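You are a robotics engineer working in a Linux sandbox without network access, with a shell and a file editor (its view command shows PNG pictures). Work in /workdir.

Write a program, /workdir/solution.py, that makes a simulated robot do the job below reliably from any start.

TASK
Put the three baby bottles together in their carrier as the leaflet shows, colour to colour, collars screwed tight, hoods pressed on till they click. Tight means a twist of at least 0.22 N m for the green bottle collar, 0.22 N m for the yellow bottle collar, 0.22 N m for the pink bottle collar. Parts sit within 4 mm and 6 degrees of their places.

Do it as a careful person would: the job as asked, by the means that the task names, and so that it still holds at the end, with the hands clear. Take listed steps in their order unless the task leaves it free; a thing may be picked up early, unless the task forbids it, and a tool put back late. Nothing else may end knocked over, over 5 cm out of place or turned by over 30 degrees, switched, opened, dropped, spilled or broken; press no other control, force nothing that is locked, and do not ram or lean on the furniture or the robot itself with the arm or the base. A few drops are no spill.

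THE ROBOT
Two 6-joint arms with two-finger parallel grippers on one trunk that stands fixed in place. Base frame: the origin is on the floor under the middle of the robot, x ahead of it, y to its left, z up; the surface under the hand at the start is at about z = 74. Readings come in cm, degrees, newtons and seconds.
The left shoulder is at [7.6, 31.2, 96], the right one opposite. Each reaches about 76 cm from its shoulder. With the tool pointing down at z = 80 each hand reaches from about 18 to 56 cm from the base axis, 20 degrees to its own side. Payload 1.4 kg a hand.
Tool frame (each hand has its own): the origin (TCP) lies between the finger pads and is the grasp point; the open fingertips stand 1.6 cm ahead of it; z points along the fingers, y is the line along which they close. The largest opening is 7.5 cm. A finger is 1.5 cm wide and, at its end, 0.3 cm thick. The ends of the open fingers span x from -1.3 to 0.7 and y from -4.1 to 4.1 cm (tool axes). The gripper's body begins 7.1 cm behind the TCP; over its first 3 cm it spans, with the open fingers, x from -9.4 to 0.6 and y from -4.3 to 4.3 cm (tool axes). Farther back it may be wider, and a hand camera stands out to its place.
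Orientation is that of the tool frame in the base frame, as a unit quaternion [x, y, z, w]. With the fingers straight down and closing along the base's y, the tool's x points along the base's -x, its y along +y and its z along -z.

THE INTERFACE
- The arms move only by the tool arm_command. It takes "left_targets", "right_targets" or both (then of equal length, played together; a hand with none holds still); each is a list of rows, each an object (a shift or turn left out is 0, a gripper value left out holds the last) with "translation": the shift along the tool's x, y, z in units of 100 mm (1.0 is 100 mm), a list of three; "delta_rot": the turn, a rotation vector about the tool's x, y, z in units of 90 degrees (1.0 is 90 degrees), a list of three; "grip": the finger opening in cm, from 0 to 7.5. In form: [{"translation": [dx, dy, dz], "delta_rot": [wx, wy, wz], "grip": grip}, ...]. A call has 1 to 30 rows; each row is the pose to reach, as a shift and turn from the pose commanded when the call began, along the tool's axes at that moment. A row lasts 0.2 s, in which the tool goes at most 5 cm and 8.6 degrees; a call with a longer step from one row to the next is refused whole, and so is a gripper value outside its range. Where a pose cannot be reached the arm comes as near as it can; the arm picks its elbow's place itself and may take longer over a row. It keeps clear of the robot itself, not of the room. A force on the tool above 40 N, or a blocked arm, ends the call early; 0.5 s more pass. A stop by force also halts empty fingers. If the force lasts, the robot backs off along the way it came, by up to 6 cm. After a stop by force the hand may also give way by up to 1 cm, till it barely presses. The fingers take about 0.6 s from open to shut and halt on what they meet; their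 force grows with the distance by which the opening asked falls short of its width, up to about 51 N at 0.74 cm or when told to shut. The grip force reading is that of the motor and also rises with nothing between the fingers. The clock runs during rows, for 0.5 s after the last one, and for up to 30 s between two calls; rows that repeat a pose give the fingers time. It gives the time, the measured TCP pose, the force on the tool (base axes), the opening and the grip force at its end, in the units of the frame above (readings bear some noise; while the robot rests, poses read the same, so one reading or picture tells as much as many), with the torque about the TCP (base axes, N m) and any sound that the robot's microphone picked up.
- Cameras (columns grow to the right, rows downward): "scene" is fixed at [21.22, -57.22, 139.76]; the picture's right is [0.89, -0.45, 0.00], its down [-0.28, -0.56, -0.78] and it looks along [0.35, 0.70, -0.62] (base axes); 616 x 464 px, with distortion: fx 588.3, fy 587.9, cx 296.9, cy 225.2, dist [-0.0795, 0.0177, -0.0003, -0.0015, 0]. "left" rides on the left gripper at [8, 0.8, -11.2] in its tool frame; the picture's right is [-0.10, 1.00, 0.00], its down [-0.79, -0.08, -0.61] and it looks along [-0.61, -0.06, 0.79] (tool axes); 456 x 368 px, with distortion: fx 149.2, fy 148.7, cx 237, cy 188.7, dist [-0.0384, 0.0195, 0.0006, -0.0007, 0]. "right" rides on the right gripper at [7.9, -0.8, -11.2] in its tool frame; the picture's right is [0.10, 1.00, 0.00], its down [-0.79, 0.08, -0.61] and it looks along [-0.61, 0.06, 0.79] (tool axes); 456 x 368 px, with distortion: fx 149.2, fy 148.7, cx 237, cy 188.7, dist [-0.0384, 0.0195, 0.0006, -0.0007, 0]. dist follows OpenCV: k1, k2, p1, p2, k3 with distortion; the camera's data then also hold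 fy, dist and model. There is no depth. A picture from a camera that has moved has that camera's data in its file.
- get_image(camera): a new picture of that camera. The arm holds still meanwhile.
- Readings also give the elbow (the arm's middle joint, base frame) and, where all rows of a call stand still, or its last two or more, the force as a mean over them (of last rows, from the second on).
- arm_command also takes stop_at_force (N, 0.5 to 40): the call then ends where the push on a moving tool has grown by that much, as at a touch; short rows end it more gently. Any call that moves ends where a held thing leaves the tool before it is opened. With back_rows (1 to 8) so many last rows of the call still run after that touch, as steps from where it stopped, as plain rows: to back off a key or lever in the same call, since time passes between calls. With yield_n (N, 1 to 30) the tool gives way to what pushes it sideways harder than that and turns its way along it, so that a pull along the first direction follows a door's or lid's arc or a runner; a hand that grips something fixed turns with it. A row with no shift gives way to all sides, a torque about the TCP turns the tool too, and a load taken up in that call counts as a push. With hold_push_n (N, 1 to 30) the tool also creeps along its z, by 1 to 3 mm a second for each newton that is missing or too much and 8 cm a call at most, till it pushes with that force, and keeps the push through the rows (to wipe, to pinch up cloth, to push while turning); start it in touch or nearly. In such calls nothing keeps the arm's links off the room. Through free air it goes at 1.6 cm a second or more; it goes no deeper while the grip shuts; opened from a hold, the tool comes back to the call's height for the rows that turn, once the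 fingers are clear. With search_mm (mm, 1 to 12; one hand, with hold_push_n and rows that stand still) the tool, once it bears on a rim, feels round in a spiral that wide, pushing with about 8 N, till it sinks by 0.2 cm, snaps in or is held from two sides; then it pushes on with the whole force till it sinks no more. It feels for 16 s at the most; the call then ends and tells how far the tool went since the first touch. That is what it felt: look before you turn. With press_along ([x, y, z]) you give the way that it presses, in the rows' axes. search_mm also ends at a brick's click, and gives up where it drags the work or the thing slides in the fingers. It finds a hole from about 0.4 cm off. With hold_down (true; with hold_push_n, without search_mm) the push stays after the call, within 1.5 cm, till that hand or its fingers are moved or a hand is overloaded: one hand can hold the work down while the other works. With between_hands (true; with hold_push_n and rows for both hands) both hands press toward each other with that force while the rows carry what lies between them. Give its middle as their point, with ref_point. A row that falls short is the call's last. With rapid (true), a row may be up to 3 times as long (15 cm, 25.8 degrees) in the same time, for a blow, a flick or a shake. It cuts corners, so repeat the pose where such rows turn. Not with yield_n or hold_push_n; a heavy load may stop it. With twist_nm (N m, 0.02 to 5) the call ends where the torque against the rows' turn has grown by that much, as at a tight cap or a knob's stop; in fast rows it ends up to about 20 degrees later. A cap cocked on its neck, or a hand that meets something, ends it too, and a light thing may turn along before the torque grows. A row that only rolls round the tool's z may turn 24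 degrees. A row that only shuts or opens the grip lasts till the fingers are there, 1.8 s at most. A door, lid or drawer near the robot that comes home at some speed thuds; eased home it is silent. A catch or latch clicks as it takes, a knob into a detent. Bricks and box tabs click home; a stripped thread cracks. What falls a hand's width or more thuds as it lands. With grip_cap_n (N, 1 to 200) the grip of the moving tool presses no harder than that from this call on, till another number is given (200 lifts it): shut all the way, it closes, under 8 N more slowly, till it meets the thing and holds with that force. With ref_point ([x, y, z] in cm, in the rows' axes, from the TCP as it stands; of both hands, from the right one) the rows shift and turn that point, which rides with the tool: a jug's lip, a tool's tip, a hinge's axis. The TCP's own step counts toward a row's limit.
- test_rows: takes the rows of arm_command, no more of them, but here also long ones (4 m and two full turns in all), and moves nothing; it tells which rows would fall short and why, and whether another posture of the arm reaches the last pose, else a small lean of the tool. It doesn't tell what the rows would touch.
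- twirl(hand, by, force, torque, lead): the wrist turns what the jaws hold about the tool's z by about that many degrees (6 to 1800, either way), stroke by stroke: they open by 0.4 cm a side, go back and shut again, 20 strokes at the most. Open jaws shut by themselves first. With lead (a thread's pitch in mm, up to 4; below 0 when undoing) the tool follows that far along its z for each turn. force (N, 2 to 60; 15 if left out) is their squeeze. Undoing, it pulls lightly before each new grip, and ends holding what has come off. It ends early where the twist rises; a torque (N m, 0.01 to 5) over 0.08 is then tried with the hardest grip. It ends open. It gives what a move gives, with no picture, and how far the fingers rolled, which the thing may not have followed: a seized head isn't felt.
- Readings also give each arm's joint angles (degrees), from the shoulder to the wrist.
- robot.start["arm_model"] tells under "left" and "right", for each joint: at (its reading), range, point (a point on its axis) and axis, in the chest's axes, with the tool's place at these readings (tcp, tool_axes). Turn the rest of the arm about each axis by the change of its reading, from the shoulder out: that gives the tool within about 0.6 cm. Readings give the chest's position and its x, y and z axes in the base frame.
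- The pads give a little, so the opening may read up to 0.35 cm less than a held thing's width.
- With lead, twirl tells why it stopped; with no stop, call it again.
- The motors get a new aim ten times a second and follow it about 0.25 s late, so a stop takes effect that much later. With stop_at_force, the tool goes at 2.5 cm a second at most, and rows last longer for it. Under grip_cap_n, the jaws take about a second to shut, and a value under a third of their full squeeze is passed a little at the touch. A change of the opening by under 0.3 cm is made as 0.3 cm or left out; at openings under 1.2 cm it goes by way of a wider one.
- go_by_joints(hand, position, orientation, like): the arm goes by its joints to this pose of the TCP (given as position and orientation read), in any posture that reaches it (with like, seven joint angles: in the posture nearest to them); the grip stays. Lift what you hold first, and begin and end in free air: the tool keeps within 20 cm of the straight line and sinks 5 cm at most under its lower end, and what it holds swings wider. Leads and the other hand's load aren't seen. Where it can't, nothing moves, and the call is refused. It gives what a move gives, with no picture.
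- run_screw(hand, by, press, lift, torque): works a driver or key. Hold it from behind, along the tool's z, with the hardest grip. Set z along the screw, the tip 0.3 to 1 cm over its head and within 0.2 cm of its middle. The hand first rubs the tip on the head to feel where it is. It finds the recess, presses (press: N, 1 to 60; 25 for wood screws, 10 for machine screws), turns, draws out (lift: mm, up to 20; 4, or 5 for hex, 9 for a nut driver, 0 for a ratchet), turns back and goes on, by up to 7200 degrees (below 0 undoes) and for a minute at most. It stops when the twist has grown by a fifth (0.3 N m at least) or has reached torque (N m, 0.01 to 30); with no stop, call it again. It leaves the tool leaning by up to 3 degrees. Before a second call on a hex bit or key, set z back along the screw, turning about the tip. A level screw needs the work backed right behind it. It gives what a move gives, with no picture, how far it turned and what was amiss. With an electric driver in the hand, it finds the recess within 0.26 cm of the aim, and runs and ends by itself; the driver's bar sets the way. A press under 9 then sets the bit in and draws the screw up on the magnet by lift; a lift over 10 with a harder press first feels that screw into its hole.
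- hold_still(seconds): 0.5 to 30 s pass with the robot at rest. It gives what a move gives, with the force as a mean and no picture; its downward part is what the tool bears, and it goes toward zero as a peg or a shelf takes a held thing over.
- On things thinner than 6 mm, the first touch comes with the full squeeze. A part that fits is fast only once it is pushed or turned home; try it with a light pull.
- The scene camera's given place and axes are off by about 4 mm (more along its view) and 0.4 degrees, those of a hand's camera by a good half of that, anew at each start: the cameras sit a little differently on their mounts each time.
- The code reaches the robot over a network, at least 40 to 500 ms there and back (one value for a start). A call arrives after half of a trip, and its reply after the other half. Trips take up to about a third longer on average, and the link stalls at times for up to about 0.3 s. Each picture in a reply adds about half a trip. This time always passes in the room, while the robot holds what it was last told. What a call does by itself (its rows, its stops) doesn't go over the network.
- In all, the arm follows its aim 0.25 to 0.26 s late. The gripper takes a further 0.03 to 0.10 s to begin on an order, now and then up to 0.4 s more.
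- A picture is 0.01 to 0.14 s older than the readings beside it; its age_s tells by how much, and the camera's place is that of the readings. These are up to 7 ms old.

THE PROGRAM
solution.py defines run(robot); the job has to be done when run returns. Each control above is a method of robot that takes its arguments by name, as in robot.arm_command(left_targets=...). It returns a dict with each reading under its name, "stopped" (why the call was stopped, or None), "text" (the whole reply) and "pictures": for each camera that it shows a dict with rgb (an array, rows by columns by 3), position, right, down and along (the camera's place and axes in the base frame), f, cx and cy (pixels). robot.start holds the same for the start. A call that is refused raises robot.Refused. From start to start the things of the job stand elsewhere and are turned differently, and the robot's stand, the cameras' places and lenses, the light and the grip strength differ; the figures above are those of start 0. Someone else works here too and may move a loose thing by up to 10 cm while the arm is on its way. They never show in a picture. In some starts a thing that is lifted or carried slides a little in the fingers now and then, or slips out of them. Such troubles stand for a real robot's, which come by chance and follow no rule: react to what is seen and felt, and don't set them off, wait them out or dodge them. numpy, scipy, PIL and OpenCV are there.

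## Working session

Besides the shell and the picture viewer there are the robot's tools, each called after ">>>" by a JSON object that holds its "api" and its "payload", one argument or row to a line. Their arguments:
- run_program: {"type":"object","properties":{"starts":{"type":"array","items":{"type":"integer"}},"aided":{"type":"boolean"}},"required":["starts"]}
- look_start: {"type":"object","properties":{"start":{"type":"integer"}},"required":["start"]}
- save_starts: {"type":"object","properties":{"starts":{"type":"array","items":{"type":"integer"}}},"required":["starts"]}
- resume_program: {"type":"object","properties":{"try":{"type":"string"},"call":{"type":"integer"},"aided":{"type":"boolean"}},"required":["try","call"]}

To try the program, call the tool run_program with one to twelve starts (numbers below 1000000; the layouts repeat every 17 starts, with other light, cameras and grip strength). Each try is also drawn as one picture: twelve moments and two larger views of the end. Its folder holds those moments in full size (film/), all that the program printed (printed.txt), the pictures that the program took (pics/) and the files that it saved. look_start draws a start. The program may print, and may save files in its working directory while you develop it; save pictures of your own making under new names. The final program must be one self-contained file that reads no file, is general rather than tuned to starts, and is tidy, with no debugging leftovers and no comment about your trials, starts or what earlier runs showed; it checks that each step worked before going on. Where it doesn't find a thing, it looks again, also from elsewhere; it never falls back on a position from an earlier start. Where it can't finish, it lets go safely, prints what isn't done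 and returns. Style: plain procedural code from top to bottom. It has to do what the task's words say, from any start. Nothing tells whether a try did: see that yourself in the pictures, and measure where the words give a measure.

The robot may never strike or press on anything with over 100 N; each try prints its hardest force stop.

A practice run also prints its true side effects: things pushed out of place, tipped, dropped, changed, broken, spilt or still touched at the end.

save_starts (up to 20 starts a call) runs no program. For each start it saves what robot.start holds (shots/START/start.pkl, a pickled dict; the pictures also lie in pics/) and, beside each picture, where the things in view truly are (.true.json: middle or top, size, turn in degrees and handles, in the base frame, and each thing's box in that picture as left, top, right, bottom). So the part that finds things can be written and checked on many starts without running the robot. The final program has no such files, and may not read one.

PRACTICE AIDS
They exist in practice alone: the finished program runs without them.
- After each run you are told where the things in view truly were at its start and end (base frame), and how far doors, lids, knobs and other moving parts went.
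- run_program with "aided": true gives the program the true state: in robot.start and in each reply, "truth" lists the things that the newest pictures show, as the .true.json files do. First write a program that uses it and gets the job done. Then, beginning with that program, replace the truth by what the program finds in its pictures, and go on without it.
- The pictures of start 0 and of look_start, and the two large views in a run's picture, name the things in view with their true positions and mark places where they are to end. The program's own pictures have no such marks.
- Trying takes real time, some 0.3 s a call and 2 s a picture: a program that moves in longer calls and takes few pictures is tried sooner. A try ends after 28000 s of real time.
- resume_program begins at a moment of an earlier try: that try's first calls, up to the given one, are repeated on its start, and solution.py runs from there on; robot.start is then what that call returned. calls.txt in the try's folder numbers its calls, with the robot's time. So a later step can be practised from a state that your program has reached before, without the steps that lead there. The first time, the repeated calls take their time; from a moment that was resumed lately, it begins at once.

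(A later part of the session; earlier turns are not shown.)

```bash
cd /workdir; cat mk.sh; wc -l src/*.py; cat src/a_head.py src/b_est.py
```

```text
cd /workdir; cat src/*.py > dev/prog.py
  150 src/a_head.py
  144 src/b_est.py
  325 src/c_vis.py
   86 src/d_room.py
  160 src/e_move.py
   81 src/f_look.py
  135 src/g_plan.py
  305 src/h_task.py
 1386 total
"""Put three baby bottles together in their carrier.

Every picture corrects one joint estimate of the parts' poses and of the arms' and cameras'
errors. Each part is then fetched, lined up over its seat by sight, set down and checked.
Lengths are in cm, forces in N, torques in N m and angles in degrees.
"""
from types import SimpleNamespace as Record

import cv2
import numpy as np
from scipy import ndimage
from scipy.spatial import ConvexHull
from scipy.spatial.transform import Rotation

# ---------------------------------------------------------------- the parts

TABLE = 74.0
COLOURS = ('green', 'yellow', 'pink')
STEPS = ('bottle', 'vent', 'teat', 'collar', 'hood')

# The coloured body of each part as (radius, height) corners, from foot to top.
PROFILE = {kind: np.array(corners, float) for kind, corners in {
    'ring': [(0, 2.8), (3.22, 2.8), (3.26, 3.8), (0, 3.8)],
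    'bottle': [(0, 0), (2.3, 0), (2.68, .4), (2.68, 8), (0, 8)],
    'vent': [(0, 0), (.4, 0), (.5, 5.4), (1.21, 6.5), (1.3, 7.7), (1.72, 8.6), (1.74, 9), (0, 9)],
    'teat': [(0, 0), (1.72, 0), (1.74, .5), (1.2, .6), (1.15, 1.6), (.62, 2.7), (.58, 3.85),
             (.38, 4.15), (0, 4.15)],
    'collar': [(0, 0), (2.34, 0), (2.33, 1.85), (2.08, 1.95), (2.05, 2.35), (1.8, 2.6), (0, 2.6)],
    'hood': [(0, 0), (2.27, 0), (2.26, 1.95), (2.11, 3.3), (1.65, 4), (0, 4)],
}.items()}
# The whole body, where it is more than the coloured one.
SOLID = {**PROFILE, 'bottle': np.array([(0, 0), (2.7, 0), (2.7, 8), (1.8, 9.5), (1.8, 11.2), (0, 11.2)])}
RING_BORE, COLLAR_BORE = 2.85, 1.2
POCKET_FLOOR, STAND_FLOOR = 0.7, 0.8
SCREW_PUSH, TIGHT_TWIST = 16, 0.3

# ---------------------------------------------------------------- the robot

SIDE = {'left': 1.0, 'right': -1.0}
JOINT_RANGE = np.array([(-148, 173), (-88, 118), (28, 175), (-88, 88), (2, 178), (-118, 118)], float)
UPPER_ARM, FOREARM, ELBOW_BEND, WRIST_LINK = 26.4, 25.222, 13.76, 7.4
WRIST_TO_TCP = np.array([4.4, 0, 16.63])
COMPLIANCE = np.array([.14, .24, .14, 3, 3, 5.2])       # degrees per N m
FRICTION_BAND = np.array([.07, .25, .2, .35, .4, .4])   # a joint sticks this far from its aim
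PAD = np.array([-.2, 0, .8])                            # where the pads take hold, in the tool frame
OPEN = 7.5
UP, EYE = np.array([0, 0, 1.]), np.eye(3)


# ---------------------------------------------------------------- geometry

def unit(v):
    return v / np.maximum(np.linalg.norm(v, axis=-1, keepdims=True), 1e-9)


def ramp(x, low, high):
    return np.clip((x - low) / (high - low), 0, 1)


def angle_between(a, b):
    return np.degrees(np.arccos(np.clip(a @ b, -1, 1)))


def turn(vector):
    """The rotation about a vector whose length is the angle."""
    return cv2.Rodrigues(np.radians(np.asarray(vector, float)))[0]


def frame_about(axis, across=EYE[1]):
    """Axes with z along `axis` and y as near to `across` as can be."""
    y = unit(across - (across @ axis) * axis + 1e-6 * np.roll(across, 1))
    return np.column_stack([np.cross(y, axis), y, axis])


def turns(points, axes):
    """Twists (columns, about the origin) of one degree about each axis through its point."""
    return np.radians(np.vstack([np.cross(points, axes).T, np.transpose(axes)]))


def motions(point, frame):
    """Twists of the shifts along a frame's axes and of the turns about them."""
    return np.hstack([np.vstack([frame, 0 * frame]), turns(point, frame.T)])


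def displaced(point, frame, twist):
    return point + twist[:3] + np.cross(twist[3:], point), turn(np.degrees(twist[3:])) @ frame


def forward(hand, q):
    """The tool's position and axes at joint angles q, and each joint's place and axis."""
    side = SIDE[hand]
    swing = turn([0, 0, -side * q[0]])
    hinge = swing[:, 1]
    pitch = np.radians([q[1], q[1] + q[2] - ELBOW_BEND, q[1] + q[2] + q[3]])
    links = np.outer(np.sin(pitch), swing[:, 0]) + np.outer(np.cos(pitch), UP)
    root = np.array([6, 30 * side, 96.])
    shoulder = root + 2 * swing[:, 0]
    elbow, knuckle, wrist = shoulder + np.cumsum(links * [[UPPER_ARM], [FOREARM], [WRIST_LINK]], 0)
    pitched = swing @ turn([0, q[1] + q[2] + q[3], 0])
    frame = pitched @ turn([side * (90 - q[4]), 0, 0]) @ turn([0, 0, -side * q[5]])
    places = np.array([root, shoulder, elbow, knuckle, wrist, wrist])
    axes = np.array([-side * UP, hinge, hinge, hinge, -side * pitched[:, 0], -side * frame[:, 2]])
    return wrist + frame @ WRIST_TO_TCP, frame, places, axes


def inverse(hand, position, frame):
    """Joint angles for a tool pose; the elbow comes out straight where it is too far."""
    side = SIDE[hand]
    wrist = position - frame @ WRIST_TO_TCP - [6, 30 * side, 96]
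    swing = np.degrees(np.arctan2(wrist[1], wrist[0]))
    rest = turn([0, 0, -swing]) @ frame
    pitch = np.arctan2(rest[0, 2], rest[2, 2]) % (2 * np.pi)
    bank = np.degrees(np.arcsin(np.clip(-rest[1, 2], -1, 1)))
    rest = turn([-bank, 0, 0]) @ turn([0, -np.degrees(pitch), 0]) @ rest
    roll = np.degrees(np.arctan2(rest[1, 0], rest[0, 0]))
    out = np.hypot(wrist[0], wrist[1]) - 2 - WRIST_LINK * np.sin(pitch)
    up = wrist[2] - WRIST_LINK * np.cos(pitch)
    bend = np.arccos(np.clip((out ** 2 + up ** 2 - UPPER_ARM ** 2 - FOREARM ** 2) / (2 * UPPER_ARM * FOREARM), -1, 1))
    lift = np.degrees(np.arctan2(out, up) - np.arctan2(FOREARM * np.sin(bend), UPPER_ARM + FOREARM * np.cos(bend)))
    elbow = np.degrees(bend) + ELBOW_BEND
    return np.array([-side * swing, lift, elbow, np.degrees(pitch) - lift - elbow, 90 - side * bank, -side * roll])


def tool_frame(yaw, lean):
    """The tool pointing down, its fingertips leaning by `lean` toward the direction `yaw`."""
    return turn([0, 0, yaw]) @ turn([0, 180 - lean, 0])


def hand_blocks(opening):
    """The hand as blocks between two rectangles (x0, x1, y0, y1, z) in the tool frame."""
    blocks = []
    for side in (-1, 1):
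        cuts = [(back, .5, side * opening / 2, side * (opening / 2 + thick), z)
                for back, thick, z in ((-.8, .3, 1.6), (-3.5, 1.3, -2), (-9.5, 2.4, -5.5), (-9.5, 2.4, -7))]
        blocks += zip(cuts, cuts[1:])
    for box, low, high in (((-9.5, .6, -4.3, 4.3), -7, -12), ((-11.9, -1.7, -3.5, 3.5), -12, -25),
                           ((6.6, 10.4, -2.6, 2.6), -9.6, -13.4)):
        blocks.append(((*box, low), (*box, high)))
    return np.array(blocks, float)


def block_points(block, spacing):
    """Points over the surface of a block."""
    sizes = abs(block[:, 1] - block[:, 0]).max(), abs(block[:, 3] - block[:, 2]).max(), np.ptp(block, axis=0).max()
    grid = np.stack(np.meshgrid(*[np.linspace(0, 1, 2 + int(size / spacing)) for size in sizes]), -1).reshape(-1, 3)
    u, v, t = grid[(grid % 1 == 0).any(1)].T
    x0, x1, y0, y1, z = (block[0] + np.outer(t, block[1] - block[0])).T
    return np.column_stack([x0 + u * (x1 - x0), y0 + v * (y1 - y0), z])


# ---------------------------------------------------------------- the estimate

# Spreads of an arm's errors: joint offsets, sag, tool offset, root offset and a wandering rest.
WANDER = np.array([.15, .15, .15, .35, .35, .35])
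ARM_SPREAD = np.r_[.4, 1.2, 1.2, 1.5, 1.2, 1.5, .7, 1.2, .5, 2, [.25] * 3, .6, .6, 1.2, [.2] * 3, [.2] * 3, WANDER]
# Spreads of a camera's place, its axes and the shift of edges in its pictures (pixels).
HAND_CAMERA_SPREAD = np.r_[[.16] * 3, [.25] * 3, .25]
SCENE_CAMERA_SPREAD = np.r_[.4, .4, .7, [.4] * 3, .25]
# A part's unknowns are its shift (3), its tilt (2) and how far the fingers flatten it.
STANDING = np.array([3, 3, .03, .1, .1, 0])


def add_unknowns(job, spread):
    """Extend the estimate; returns the indices of the new unknowns."""
    first = len(job.mean)
    job.mean = np.r_[job.mean, np.zeros(len(spread))]
    job.cov = np.pad(job.cov, (0, len(spread)))
    slots = np.arange(first, len(job.mean))
    loosen(job, slots, spread)
    return slots


def loosen(job, slots, spread):
    job.cov[slots, slots] += np.square(spread)


def reset(job, slots, spread):
    job.mean[slots] = job.cov[slots] = job.cov[:, slots] = 0
    loosen(job, slots, spread)


def pin(job, rows, misses, spread):
    """Take in that rows @ (a change of the estimate) should come to `misses`."""
    gain = job.cov @ rows.T @ np.linalg.inv(rows @ job.cov @ rows.T + np.diag(np.square(spread)))
    job.mean += gain @ misses
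    job.cov -= gain @ rows @ job.cov


def read(job, reply):
    """Take in the readings; the wandering part of an arm's error fades as the arm moves."""
    for hand, arm in job.arms.items():
        q = inverse(hand, np.array(reply[hand + '_position']), Rotation.from_quat(reply[hand + '_orientation']).as_matrix())
        arm.moved, arm.q = q - arm.q, q
        arm.opening = reply[hand + '_opening']
        arm.force, arm.torque = np.array(reply[hand + '_wrist_force']), np.array(reply[hand + '_torque'])
        keep, slots = np.exp(-np.abs(arm.moved).max() / 40), arm.slots[-6:]
        job.mean[slots] *= keep
        job.cov[slots] *= keep
        job.cov[:, slots] *= keep
        loosen(job, slots, WANDER * np.sqrt(1 - keep ** 2))


def arm_errors(hand, q):
    """The tool's pose as read at q, and the twist that each of the arm's errors adds."""
    position, frame, places, axes = forward(hand, q)
    joints = turns(places, axes)
    weight = np.cross(position - frame @ [3.5, 0, 11] - places, -UP)
    weight[1:3] += 1.2 * np.cross(places[3] - places[1:3], -UP)
    weight[1] += 1.2 * np.cross(places[2] - places[1], -UP)
    sag = joints[:, 1:5] * (weight * axes).sum(1)[1:5] / [50, 50, 5, 5]
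    return position, frame, np.hstack([joints, sag, motions(position, frame), motions(places[0], EYE), motions(position, EYE)])


def tool_pose(job, hand, q=None):
    """Where the tool truly is at joint readings q (the present ones if left out)."""
    arm = job.arms[hand]
    position, frame, errors = arm_errors(hand, arm.q if q is None else q)
    return displaced(position, frame, errors @ job.mean[arm.slots])


def tool_twists(job, hand):
    """How the tool moves with each unknown; nothing moves for no hand."""
    twists = np.zeros((6, len(job.mean)))
    if hand:
        twists[:, job.arms[hand].slots] = arm_errors(hand, job.arms[hand].q)[2]
    return twists


def joints_for(job, hand, position, frame):
    """The joint readings at which the tool truly has this pose."""
    q = inverse(hand, position, frame)
    for _ in range(2):
        read_position, read_frame, errors = arm_errors(hand, q)
        true_position, true_frame = displaced(read_position, read_frame, errors @ job.mean[job.arms[hand].slots])
        q = inverse(hand, position - true_position + read_position, read_frame @ true_frame.T @ frame)
    return q


def carrier_pose(job, hand):
    """The frame that a part's pose is kept in: the tool's if a hand holds it, else the base's."""
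    return tool_pose(job, hand) if hand else (np.zeros(3), EYE)


def own_pose(job, part):
    """A part's foot and axes in the frame that it is kept in."""
    change = job.mean[part.slots]
    return part.origin + part.frame @ change[:3], turn(part.frame[:, :2] @ change[3:5]) @ part.frame


def part_pose(job, part):
    """A part's foot and axes in the base frame."""
    position, frame = carrier_pose(job, part.hand)
    foot, axes = own_pose(job, part)
    return position + frame @ foot, frame @ axes


def part_twists(job, part):
    twists = tool_twists(job, part.hand)
    twists[:, part.slots[:5]] = motions(*part_pose(job, part))[:, :5]
    return twists


def hand_over(job, part, hand):
    """From now on keep the part's pose in this hand's frame, or with no hand in the base frame."""
    foot, axes = part_pose(job, part)
    position, frame = carrier_pose(job, hand)
    axes = frame_about(axes[:, 2], frame[:, 1])
    change = np.eye(len(job.mean))
    change[part.slots[:5]] = np.linalg.solve(motions(foot, axes), part_twists(job, part) - tool_twists(job, hand))[:5]
    change[part.slots[5]] = 0
    job.cov = change @ job.cov @ change.T
    job.mean[part.slots] = 0
    part.hand, part.origin, part.frame = hand, frame.T @ (foot - position), frame.T @ axes


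def put_at(job, part, foot, axis, spread):
    """Start a part's estimate afresh."""
    part.hand, part.origin, part.frame, part.known = None, foot, frame_about(axis), True
    reset(job, part.slots, spread)


def camera_pose(job, picture):
    """Where the camera of a picture just taken truly is, and how it moves with each unknown."""
    eye, axes = picture.given
    twists = tool_twists(job, picture.hand)
    if picture.hand:
        read_position, read_frame = forward(picture.hand, job.arms[picture.hand].q)[:2]
        position, frame = tool_pose(job, picture.hand)
        eye, axes = position + frame @ read_frame.T @ (eye - read_position), frame @ read_frame.T @ axes
    mount = motions(eye, axes)
    twists[:, picture.slots[:6]] = mount
    return (*displaced(eye, axes, mount @ job.mean[picture.slots[:6]]), twists)
```

```bash
cd /workdir; cat src/c_vis.py
```

```text
# ---------------------------------------------------------------- pictures

def colour_maps(image):
    """How much each pixel looks like each colour, judged against the table's wood."""
    smooth = cv2.GaussianBlur(image, (0, 0), .6)
    logs = np.log(smooth + 8)
    red, blue = logs[..., 0] - logs[..., 1], logs[..., 2] - logs[..., 1]
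    wood = (red > .1) & (red < .55) & (blue < -.22) & (blue > -.7) & (smooth[..., 1] > 60)
    if wood.sum() < 100:
        wood[:] = True
    red, blue = red - np.median(red[wood]), blue - np.median(blue[wood])
    light = smooth.max(-1) / max(np.median(smooth[wood][:, 1]), 1)
    lit = ramp(light, .2, .35)
    maps = {
        'green': ramp(-red, .28, .5) * ramp(blue + .35 * red, -.05, -.2) * lit,
        'pink': ramp(blue + .5 * red, .28, .45) * ramp(red, -.14, 0) * ramp(blue, .12, .3) * lit,
        'yellow': ramp(-blue - .6 * red, .15, .42) * ramp(red, -.42, -.3) * ramp(light, .3, .5),
        'blue': ramp(-red, .35, .55) * ramp(blue + .2 * red, .25, .42) * lit,
        'white': ramp(blue - red, .15, .34) * ramp(np.hypot(red + .16, blue - .29), .36, .24) * ramp(light, .62, .85),
        'dark': ramp(light, .72, .58) * ramp(np.hypot(red + .18, blue - .33), .3, .2),
        'wood': ramp(np.hypot(red - .03, blue + .03), .2, .14) * ramp(light, .55, .7),
    }
    return {name: values.astype(np.float32) for name, values in maps.items()}


def project(picture, points):
    """Pixels of points; those far off the camera's axis land outside the picture."""
    local = (points - picture.eye) @ picture.axes
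    depth = np.maximum(local[..., 2], .05 * np.abs(local).sum(-1) + 1e-6)
    x, y = local[..., 0] / depth, local[..., 1] / depth
    k1, k2, p1, p2, k3 = picture.distortion
    r2 = x * x + y * y
    gain = 1 + np.minimum(r2, 4) * (k1 + np.minimum(r2, 4) * (k2 + np.minimum(r2, 4) * k3))
    return picture.centre + picture.focal * np.stack([x * gain + 2 * p1 * x * y + p2 * (r2 + 2 * x * x),
                                                      y * gain + 2 * p2 * x * y + p1 * (r2 + 2 * y * y)], -1)


def sample(image, pixels):
    """Interpolated values at a row or a grid of pixels; zero outside the picture."""
    if not pixels.size:
        return np.zeros(pixels.shape[:-1] + image.shape[2:])
    grid = np.ascontiguousarray(pixels, np.float32).reshape(len(pixels), -1, 2)
    return cv2.remap(image, grid, None, cv2.INTER_LINEAR).reshape(pixels.shape[:-1] + image.shape[2:])


def robot_bodies(job, camera):
    """Corner points of the robot's convex bodies, but for the camera that is looking."""
    bodies = [block_points(np.array([(-8, 18, -42, 42, 84), (-8, 18, -42, 42, 87)], float), 99)]
    for hand, arm in job.arms.items():
        position, frame = tool_pose(job, hand)
        blocks = hand_blocks(arm.opening)
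        bodies += [position + block_points(block, 99) @ frame.T for block in (blocks[:-1] if hand == camera else blocks)]
        places = forward(hand, arm.q)[2]
        for start, end in zip(places[1:4], places[2:5]):
            bodies.append(np.vstack([place + 4.5 * np.vstack([EYE, -EYE]) for place in (start, end)]))
    return bodies


def free_depth(job, picture):
    """For each pixel, how far one sees before the robot or something big and dark is in the way."""
    height, width = picture.image.shape[:2]
    pixels = np.stack(np.meshgrid(np.arange(1, width, 3.), np.arange(1, height, 3.)), -1)
    flat = cv2.undistortPoints(((pixels - picture.centre) / picture.focal).reshape(-1, 1, 2), EYE, picture.distortion)
    rays = unit(np.c_[flat[:, 0], np.ones(len(flat))] @ picture.axes.T).astype(np.float32)
    depth = np.full(len(rays), 999, np.float32)
    for corners in robot_bodies(job, picture.hand):
        planes = np.unique(ConvexHull(corners - picture.eye).equations.round(4), axis=0).astype(np.float32)
        slope = planes[:, :3] @ rays.T + 1e-9
        crossing = -planes[:, 3:] / slope
        enter, leave = np.where(slope < 0, crossing, 0).max(0), np.where(slope > 0, crossing, 999).min(0)
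        depth = np.where((enter > 0) & (enter < leave), np.minimum(depth, enter), depth)
    depth = cv2.resize(depth.reshape(pixels.shape[:2]), None, fx=3, fy=3, interpolation=cv2.INTER_NEAREST)
    depth = cv2.copyMakeBorder(depth, 0, 3, 0, 3, cv2.BORDER_REPLICATE)[:height, :width]
    patches = ndimage.label(cv2.morphologyEx(picture.maps['dark'], cv2.MORPH_OPEN, np.ones((5, 5))) > .5)[0]
    depth[(patches > 0) & (np.bincount(patches.ravel())[patches] > 2500)] = 0
    return cv2.erode(depth, np.ones((5, 5)), borderValue=0)


def take_picture(job, camera):
    shot = job.robot.get_image(camera=camera)['pictures'][camera]
    left, _, right = np.linalg.svd(np.array([shot['right'], shot['down'], shot['along']], float).T)
    image = shot['rgb'].astype(np.float32)
    picture = Record(hand=camera if camera in SIDE else None, slots=job.cameras[camera], image=image,
                     maps=colour_maps(image), given=(np.array(shot['position'], float), left @ right),
                     focal=np.array([shot['f'], shot['fy']]), centre=np.array([shot['cx'], shot['cy']]),
                     distortion=np.array(shot['dist'], float))
    picture.eye, picture.axes, _ = camera_pose(job, picture)
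    picture.depth = free_depth(job, picture)
    return picture


def in_view(picture, points):
    return sample(picture.depth, project(picture, points)) > np.linalg.norm(points - picture.eye, axis=-1)


# ---------------------------------------------------------------- outlines

def ray_hits(profile, foot, axis, eye, points):
    """How far each ray from the eye through a point runs till it meets a round body."""
    rays, start = unit(points - eye), eye - foot
    rise = rays @ axis + 1e-9
    across, off = rays - np.outer(rise, axis), start - (start @ axis) * axis
    a, b, c = (across ** 2).sum(1) + 1e-9, across @ off, off @ off
    root = np.sqrt(np.maximum(b * b - a * (c - profile[:, 0].max() ** 2), 0))
    ends = (profile[[0, -1], 1, None] - start @ axis) / rise
    near, far = np.maximum((-b - root) / a, ends.min(0)).clip(0), np.minimum((root - b) / a, ends.max(0))
    hit, distance = far > near, np.full(len(points), np.inf)
    t = near[hit, None] + (far - near)[hit, None] * np.linspace(.01, .99, 24)
    radius = np.interp(start @ axis + rise[hit, None] * t, profile[1:-1, 1], profile[1:-1, 0])
    distance[hit] = np.where(c + 2 * b[hit, None] * t + a[hit, None] * t * t < radius ** 2, t, np.inf).min(1)
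    return distance


def arc(radius, height, start, end, sense, spacing):
    """Outline rows (radius, height, bearing, tangent) along part of a circle."""
    count = int(round((end - start) * radius / spacing))
    return [(radius, height, start + (end - start) * (i + .5) / count, 0, 0, sense) for i in range(count)]


def outline(kind, foot, axis, eye, spacing):
    """Points on the edges of a part's colour as seen from the eye, and normals out of the colour."""
    profile = PROFILE[kind]
    axes = frame_about(axis, np.cross(axis, unit(eye - foot)))
    out, _, above = view = (eye - foot) @ axes
    step = np.diff(profile, axis=0)
    facing = (profile[:-1, 0] * step[:, 1] + step[:, 0] * (above - profile[:-1, 1])) / (np.maximum(step[:, 1], 1e-6) * (out + 1e-6))
    limb = np.arccos(np.clip(facing, -1, 1))
    first, last = {'vent': (2, len(step)), 'bottle': (0, len(step) - 1)}.get(kind, (0, len(step)))
    rows = []
    for i in range(first, last):
        count = max(1, int(round(np.hypot(*step[i]) / spacing))) * (abs(facing[i]) < 1)
        rows += [(*(profile[i] + step[i] * (k + .5) / count), limb[i], *unit(step[i]), 0) for k in range(count)]
        if i + 1 < last:
            rows += arc(*profile[i + 1], limb[i], limb[i + 1], 1, spacing)
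    outer, top = len(rows), profile[-1, 1]
    if kind == 'bottle' and out > 3.5:
        rows += arc(profile[-2, 0], top, 0, .85 * limb[-2], -1, spacing)
    if kind == 'collar' and above > top + .25 * out:
        rows += arc(COLLAR_BORE, top, 0, 1.5, -1, spacing)
    if kind == 'ring':
        rows += arc(RING_BORE, top, 0, 1.3, -1, spacing) + arc(RING_BORE, profile[0, 1], 1.9, np.pi, -1, spacing) * int(above > .5 * out)
    radius, height, bearing, outward, upward, around = np.reshape(rows, (-1, 6)).T
    cos, sin = np.cos(bearing), np.sin(bearing)
    points = np.c_[radius * cos, radius * sin, height]
    normals = unit(np.cross(points - view, np.c_[outward * cos - around * sin, outward * sin + around * cos, upward]))
    keep = np.isinf(ray_hits(profile, 0 * UP, UP, view, points + .08 * normals)) | (np.arange(len(rows)) >= outer)
    points, normals = (np.vstack([half[keep], half[keep] * [1, -1, 1]]) @ axes.T for half in (points, normals))
    return foot + points, normals


def point_spacing(picture, place):
    return max(.2, 2 * np.linalg.norm(place - picture.eye) / picture.focal[0])


def unhidden(picture, pieces, points, colour, own=None):
    """Which points neither lie behind another piece nor blend with one of their colour."""
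    clear, distance = np.ones(len(points), bool), np.linalg.norm(points - picture.eye, axis=1)
    middle = unit((points - picture.eye).sum(0))
    for piece in pieces:
        offset = piece.foot + 4 * piece.axis - picture.eye
        if piece is not own and np.linalg.norm(offset - (offset @ middle) * middle) < 12:
            hit = ray_hits(SOLID[piece.kind] * [1.06, 1], piece.foot, piece.axis, picture.eye, points)
            if piece.kind != 'ring' or (piece.colour == colour and piece.part is getattr(own, 'part', None)):
                clear &= np.isinf(hit) if piece.colour == colour else hit > distance
    return clear


def pieces_of(job, parts):
    """The single pieces of these parts, of which a partly built bottle has several."""
    pieces = []
    for part in parts:
        foot, axes = part_pose(job, part)
        pieces += [Record(part=part, kind=kind, colour=colour, foot=foot + lift * axes[:, 2], axis=axes[:, 2], across=axes[:, 1])
                   for kind, colour, lift in part.pieces]
    return pieces


def find_edges(picture, colour, points, normals, reach):
    """Pixels from each point to the colour's edge along its normal, how clear that edge is, and its way."""
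    pixels = project(picture, points)
    way = (project(picture, points + .02 * normals) - pixels) / .02
    scale = np.linalg.norm(way, axis=1)
    way /= scale[:, None]
    steps = np.arange(-reach - 2, reach + 2.01, .5)
    total = np.cumsum(sample(picture.maps[colour], pixels[:, None] + steps[:, None] * way[:, None]), 1)
    total = np.pad(total, ((0, 0), (1, 0)))
    drop, steps = (total[:, 4:-5] - total[:, :-9] - total[:, 9:] + total[:, 5:-4]) / 4, steps[4:-4]
    best = np.argmax(drop * (1 - .4 * (steps / reach) ** 2), 1)
    offset = steps[best]
    for _ in range(2):
        shades = sample(picture.image, pixels[:, None] + (offset[:, None] + np.arange(-2.25, 2.3, .5))[..., None] * way[:, None])
        inside, outside = shades[:, :2].mean(1), shades[:, -2:].mean(1)
        grey = unit(inside + outside)
        contrast = inside - outside - .7 * grey * ((inside - outside) * grey).sum(1, keepdims=True)
        share = ((shades[:, 2:-2] - outside[:, None]) * contrast[:, None]).sum(2) / np.maximum(((inside - outside) * contrast).sum(1), 1)[:, None]
        offset = offset + np.clip((share.clip(-.15, 1.15).sum(1) - 3) / 2, -1, 1)
    clarity = ramp(drop[np.arange(len(best)), best], .25, .55) * ramp(np.linalg.norm(contrast, axis=1), 4, 14)
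    return offset, clarity, way, scale


def measure_piece(job, picture, pieces, piece, twists, reach):
    """Edge offsets of one piece and how they depend on the unknowns, or None if it is out of view."""
    if not in_view(picture, piece.foot + np.outer(PROFILE[piece.kind][:, 1], piece.axis) + 2 * np.vstack([EYE, -EYE])[:, None]).any():
        return None
    points, normals = outline(piece.kind, piece.foot, piece.axis, picture.eye, point_spacing(picture, piece.foot))
    sideways = (points - piece.foot) @ piece.across
    points = points - np.outer(sideways * job.mean[piece.part.slots[5]], piece.across)
    shown = in_view(picture, points) & unhidden(picture, pieces, points, piece.colour, piece)
    if shown.sum() < 5:
        return None
    points, normals, sideways = points[shown], normals[shown], sideways[shown]
    offset, clarity, way, scale = find_edges(picture, piece.colour, points, normals, reach)
    rows = scale[:, None] * (np.c_[normals, np.cross(points, normals)] @ twists)
    rows[:, piece.part.slots[5]] = -scale * sideways * (normals @ piece.across)
    rows[:, picture.slots[6]] = 1
    return Record(piece=piece, points=points, rows=rows, offset=offset - job.mean[picture.slots[6]], clarity=clarity,
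                  bias=np.c_[way, np.ones(len(way))], shown=shown.mean())


def pixel_doubt(job, picture, part, twists):
    """By about how many pixels the part may lie off its expected place in the picture."""
    foot, axes = part_pose(job, part)
    middle = foot + 3 * axes[:, 2]
    rows = (twists[:3] + np.cross(twists[3:].T, middle).T) * picture.focal[0] / np.linalg.norm(middle - picture.eye)
    return np.sqrt(np.trace(rows @ job.cov @ rows.T))


def track(job, picture, widest=14):
    """Correct the estimate by a picture, from coarse to fine; tells each part how it was seen."""
    parts = [part for part in job.parts if part.known]
    start, information, sightings = job.mean.copy(), 0 * job.cov, []
    identity = np.eye(len(start))
    for reach in [level for level in (14, 9, 6, 4, 3, 2) if level <= widest]:
        picture.eye, picture.axes, camera_twists = camera_pose(job, picture)
        twists = {id(part): part_twists(job, part) - camera_twists for part in parts}
        needs = {id(part): max(3, 2.5 * pixel_doubt(job, picture, part, twists[id(part)])) for part in parts}
        if reach > 1.6 * max(needs.values(), default=0):
            continue
        pieces = pieces_of(job, parts)
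        sightings = [measure_piece(job, picture, pieces, piece, twists[id(piece.part)], min(reach, np.ceil(needs[id(piece.part)])))
                     for piece in pieces if piece.kind != 'ring' or len(piece.part.pieces) == 1]
        sightings, change = [s for s in sightings if s], 0 * start
        for round_ in range(4):
            information, pull = 0 * job.cov, 0 * start
            for s in sightings:
                misfit = (s.offset - s.rows @ change) / max(.6, reach / (2 + round_))
                weight = s.clarity / (1 + misfit ** 2) / (.25 * max(1, len(misfit) / 30))
                used = np.flatnonzero(s.rows.any(0))
                rows = np.c_[s.rows[:, used], s.offset]
                shared = s.bias.T @ (rows * weight[:, None])
                block = rows.T @ (rows * weight[:, None]) - shared.T @ np.linalg.solve(s.bias.T @ (s.bias * weight[:, None]) + EYE / .17 ** 2, shared)
                information[np.ix_(used, used)] += block[:-1, :-1]
                pull[used] += block[:-1, -1]
            change = np.linalg.solve(identity + job.cov @ information, job.cov @ pull + start - job.mean)
        job.mean += change
    cov = np.linalg.solve(identity + job.cov @ information, job.cov)
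    job.cov = (cov + cov.T) / 2
    picture.eye, picture.axes, _ = camera_pose(job, picture)
    for part in parts:
        mine = [s for s in sightings if s.piece.part is part]
        part.shown = max([s.shown for s in mine], default=0)
        part.fit = np.concatenate([s.clarity * (abs(s.offset - s.rows @ change) < 1) for s in mine] or [[0]]).mean()
    return sightings


# ---------------------------------------------------------------- finding parts

GRID_STEP, CELL = .4, 10
GRID = np.stack(np.meshgrid(np.arange(14, 78, GRID_STEP), np.arange(-56, 68, GRID_STEP), indexing='ij'), -1)


def template_scores(picture, pieces, kind, colour, height, axis, wanted):
    """How well a piece would match the picture at each wanted grid spot, and that view's weight."""
    feet = np.dstack([GRID, np.full(GRID.shape[:2], height)])
    middles = feet + axis * PROFILE[kind][1:-1, 1].mean()
    size = picture.focal[0] / np.linalg.norm(middles - picture.eye, axis=-1)
    weights = ramp(size, 1.2, 5) * in_view(picture, middles)
    near_colour = sample(cv2.dilate(picture.maps[colour], np.ones((9, 9) if kind != 'ring' else (31, 31))), project(picture, middles))
    wanted, scores = wanted & (near_colour > .5) & (weights > 0), np.zeros(GRID.shape[:2])
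    for corner in np.unique(np.argwhere(wanted) // CELL, axis=0) * CELL:
        spots = tuple((corner + np.argwhere(wanted[corner[0]:corner[0] + CELL, corner[1]:corner[1] + CELL])).T)
        centre = feet[spots].mean(0)
        spacing = 1.5 * point_spacing(picture, centre)
        points, normals = outline(kind, centre, axis, picture.eye, spacing)
        if len(points) < 6:
            continue
        shown = unhidden(picture, pieces, points, colour)
        points = points + (feet[spots] - centre)[:, None]
        shown = shown & in_view(picture, points)
        inside, outside = (sample(picture.maps[colour], project(picture, points + sense * max(.3, .5 * spacing) * normals)) for sense in (-1, 1))
        scores[spots] = (inside * (1 - outside) * shown).sum(1) / np.maximum(shown.sum(1), .6 * len(normals))
        weights[spots] *= shown.mean(1) ** 2
        if kind == 'hood':  # unlike a collar, it has no hole
            core = feet[spots][:, None] + np.outer([2, 2.6, 3.3], axis)
            scores[spots] *= .5 + .5 * sample(picture.maps[colour], project(picture, core)).min(1)
    return scores, weights


def find(job, parts, pictures, threshold, near=None):
    """Search the table for these parts; the best match takes a spot first. Returns those found."""
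    others = [part for part in job.parts if part.known and not any(part is p for p in parts)]
    pieces, free = pieces_of(job, others), np.ones(GRID.shape[:2], bool)
    if near is not None:
        free &= np.linalg.norm(GRID - near[:2], axis=-1) < 14
    for part in others:
        if not part.hand:
            free &= np.linalg.norm(GRID - part_pose(job, part)[0][:2], axis=-1) > 3
    maps = {}
    for part in parts:
        if (part.kind, part.colour) not in maps:
            views = [template_scores(picture, pieces, part.kind, part.colour, part.rest, UP, free) for picture in pictures]
            maps[part.kind, part.colour] = sum(score * weight for score, weight in views) / np.maximum(sum(weight for _, weight in views), .4)
    waiting, found = list(parts), []
    while waiting:
        waiting.sort(key=lambda part: (maps[part.kind, part.colour] * free).max())
        part = waiting.pop()
        scores = maps[part.kind, part.colour] * free
        spot = GRID[np.unravel_index(scores.argmax(), scores.shape)]
        part.score = scores.max()
        if part.score > threshold:
            found.append((part, np.r_[spot, part.rest]))
            free &= np.linalg.norm(GRID - spot, axis=-1) > 3.5
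    return found
```

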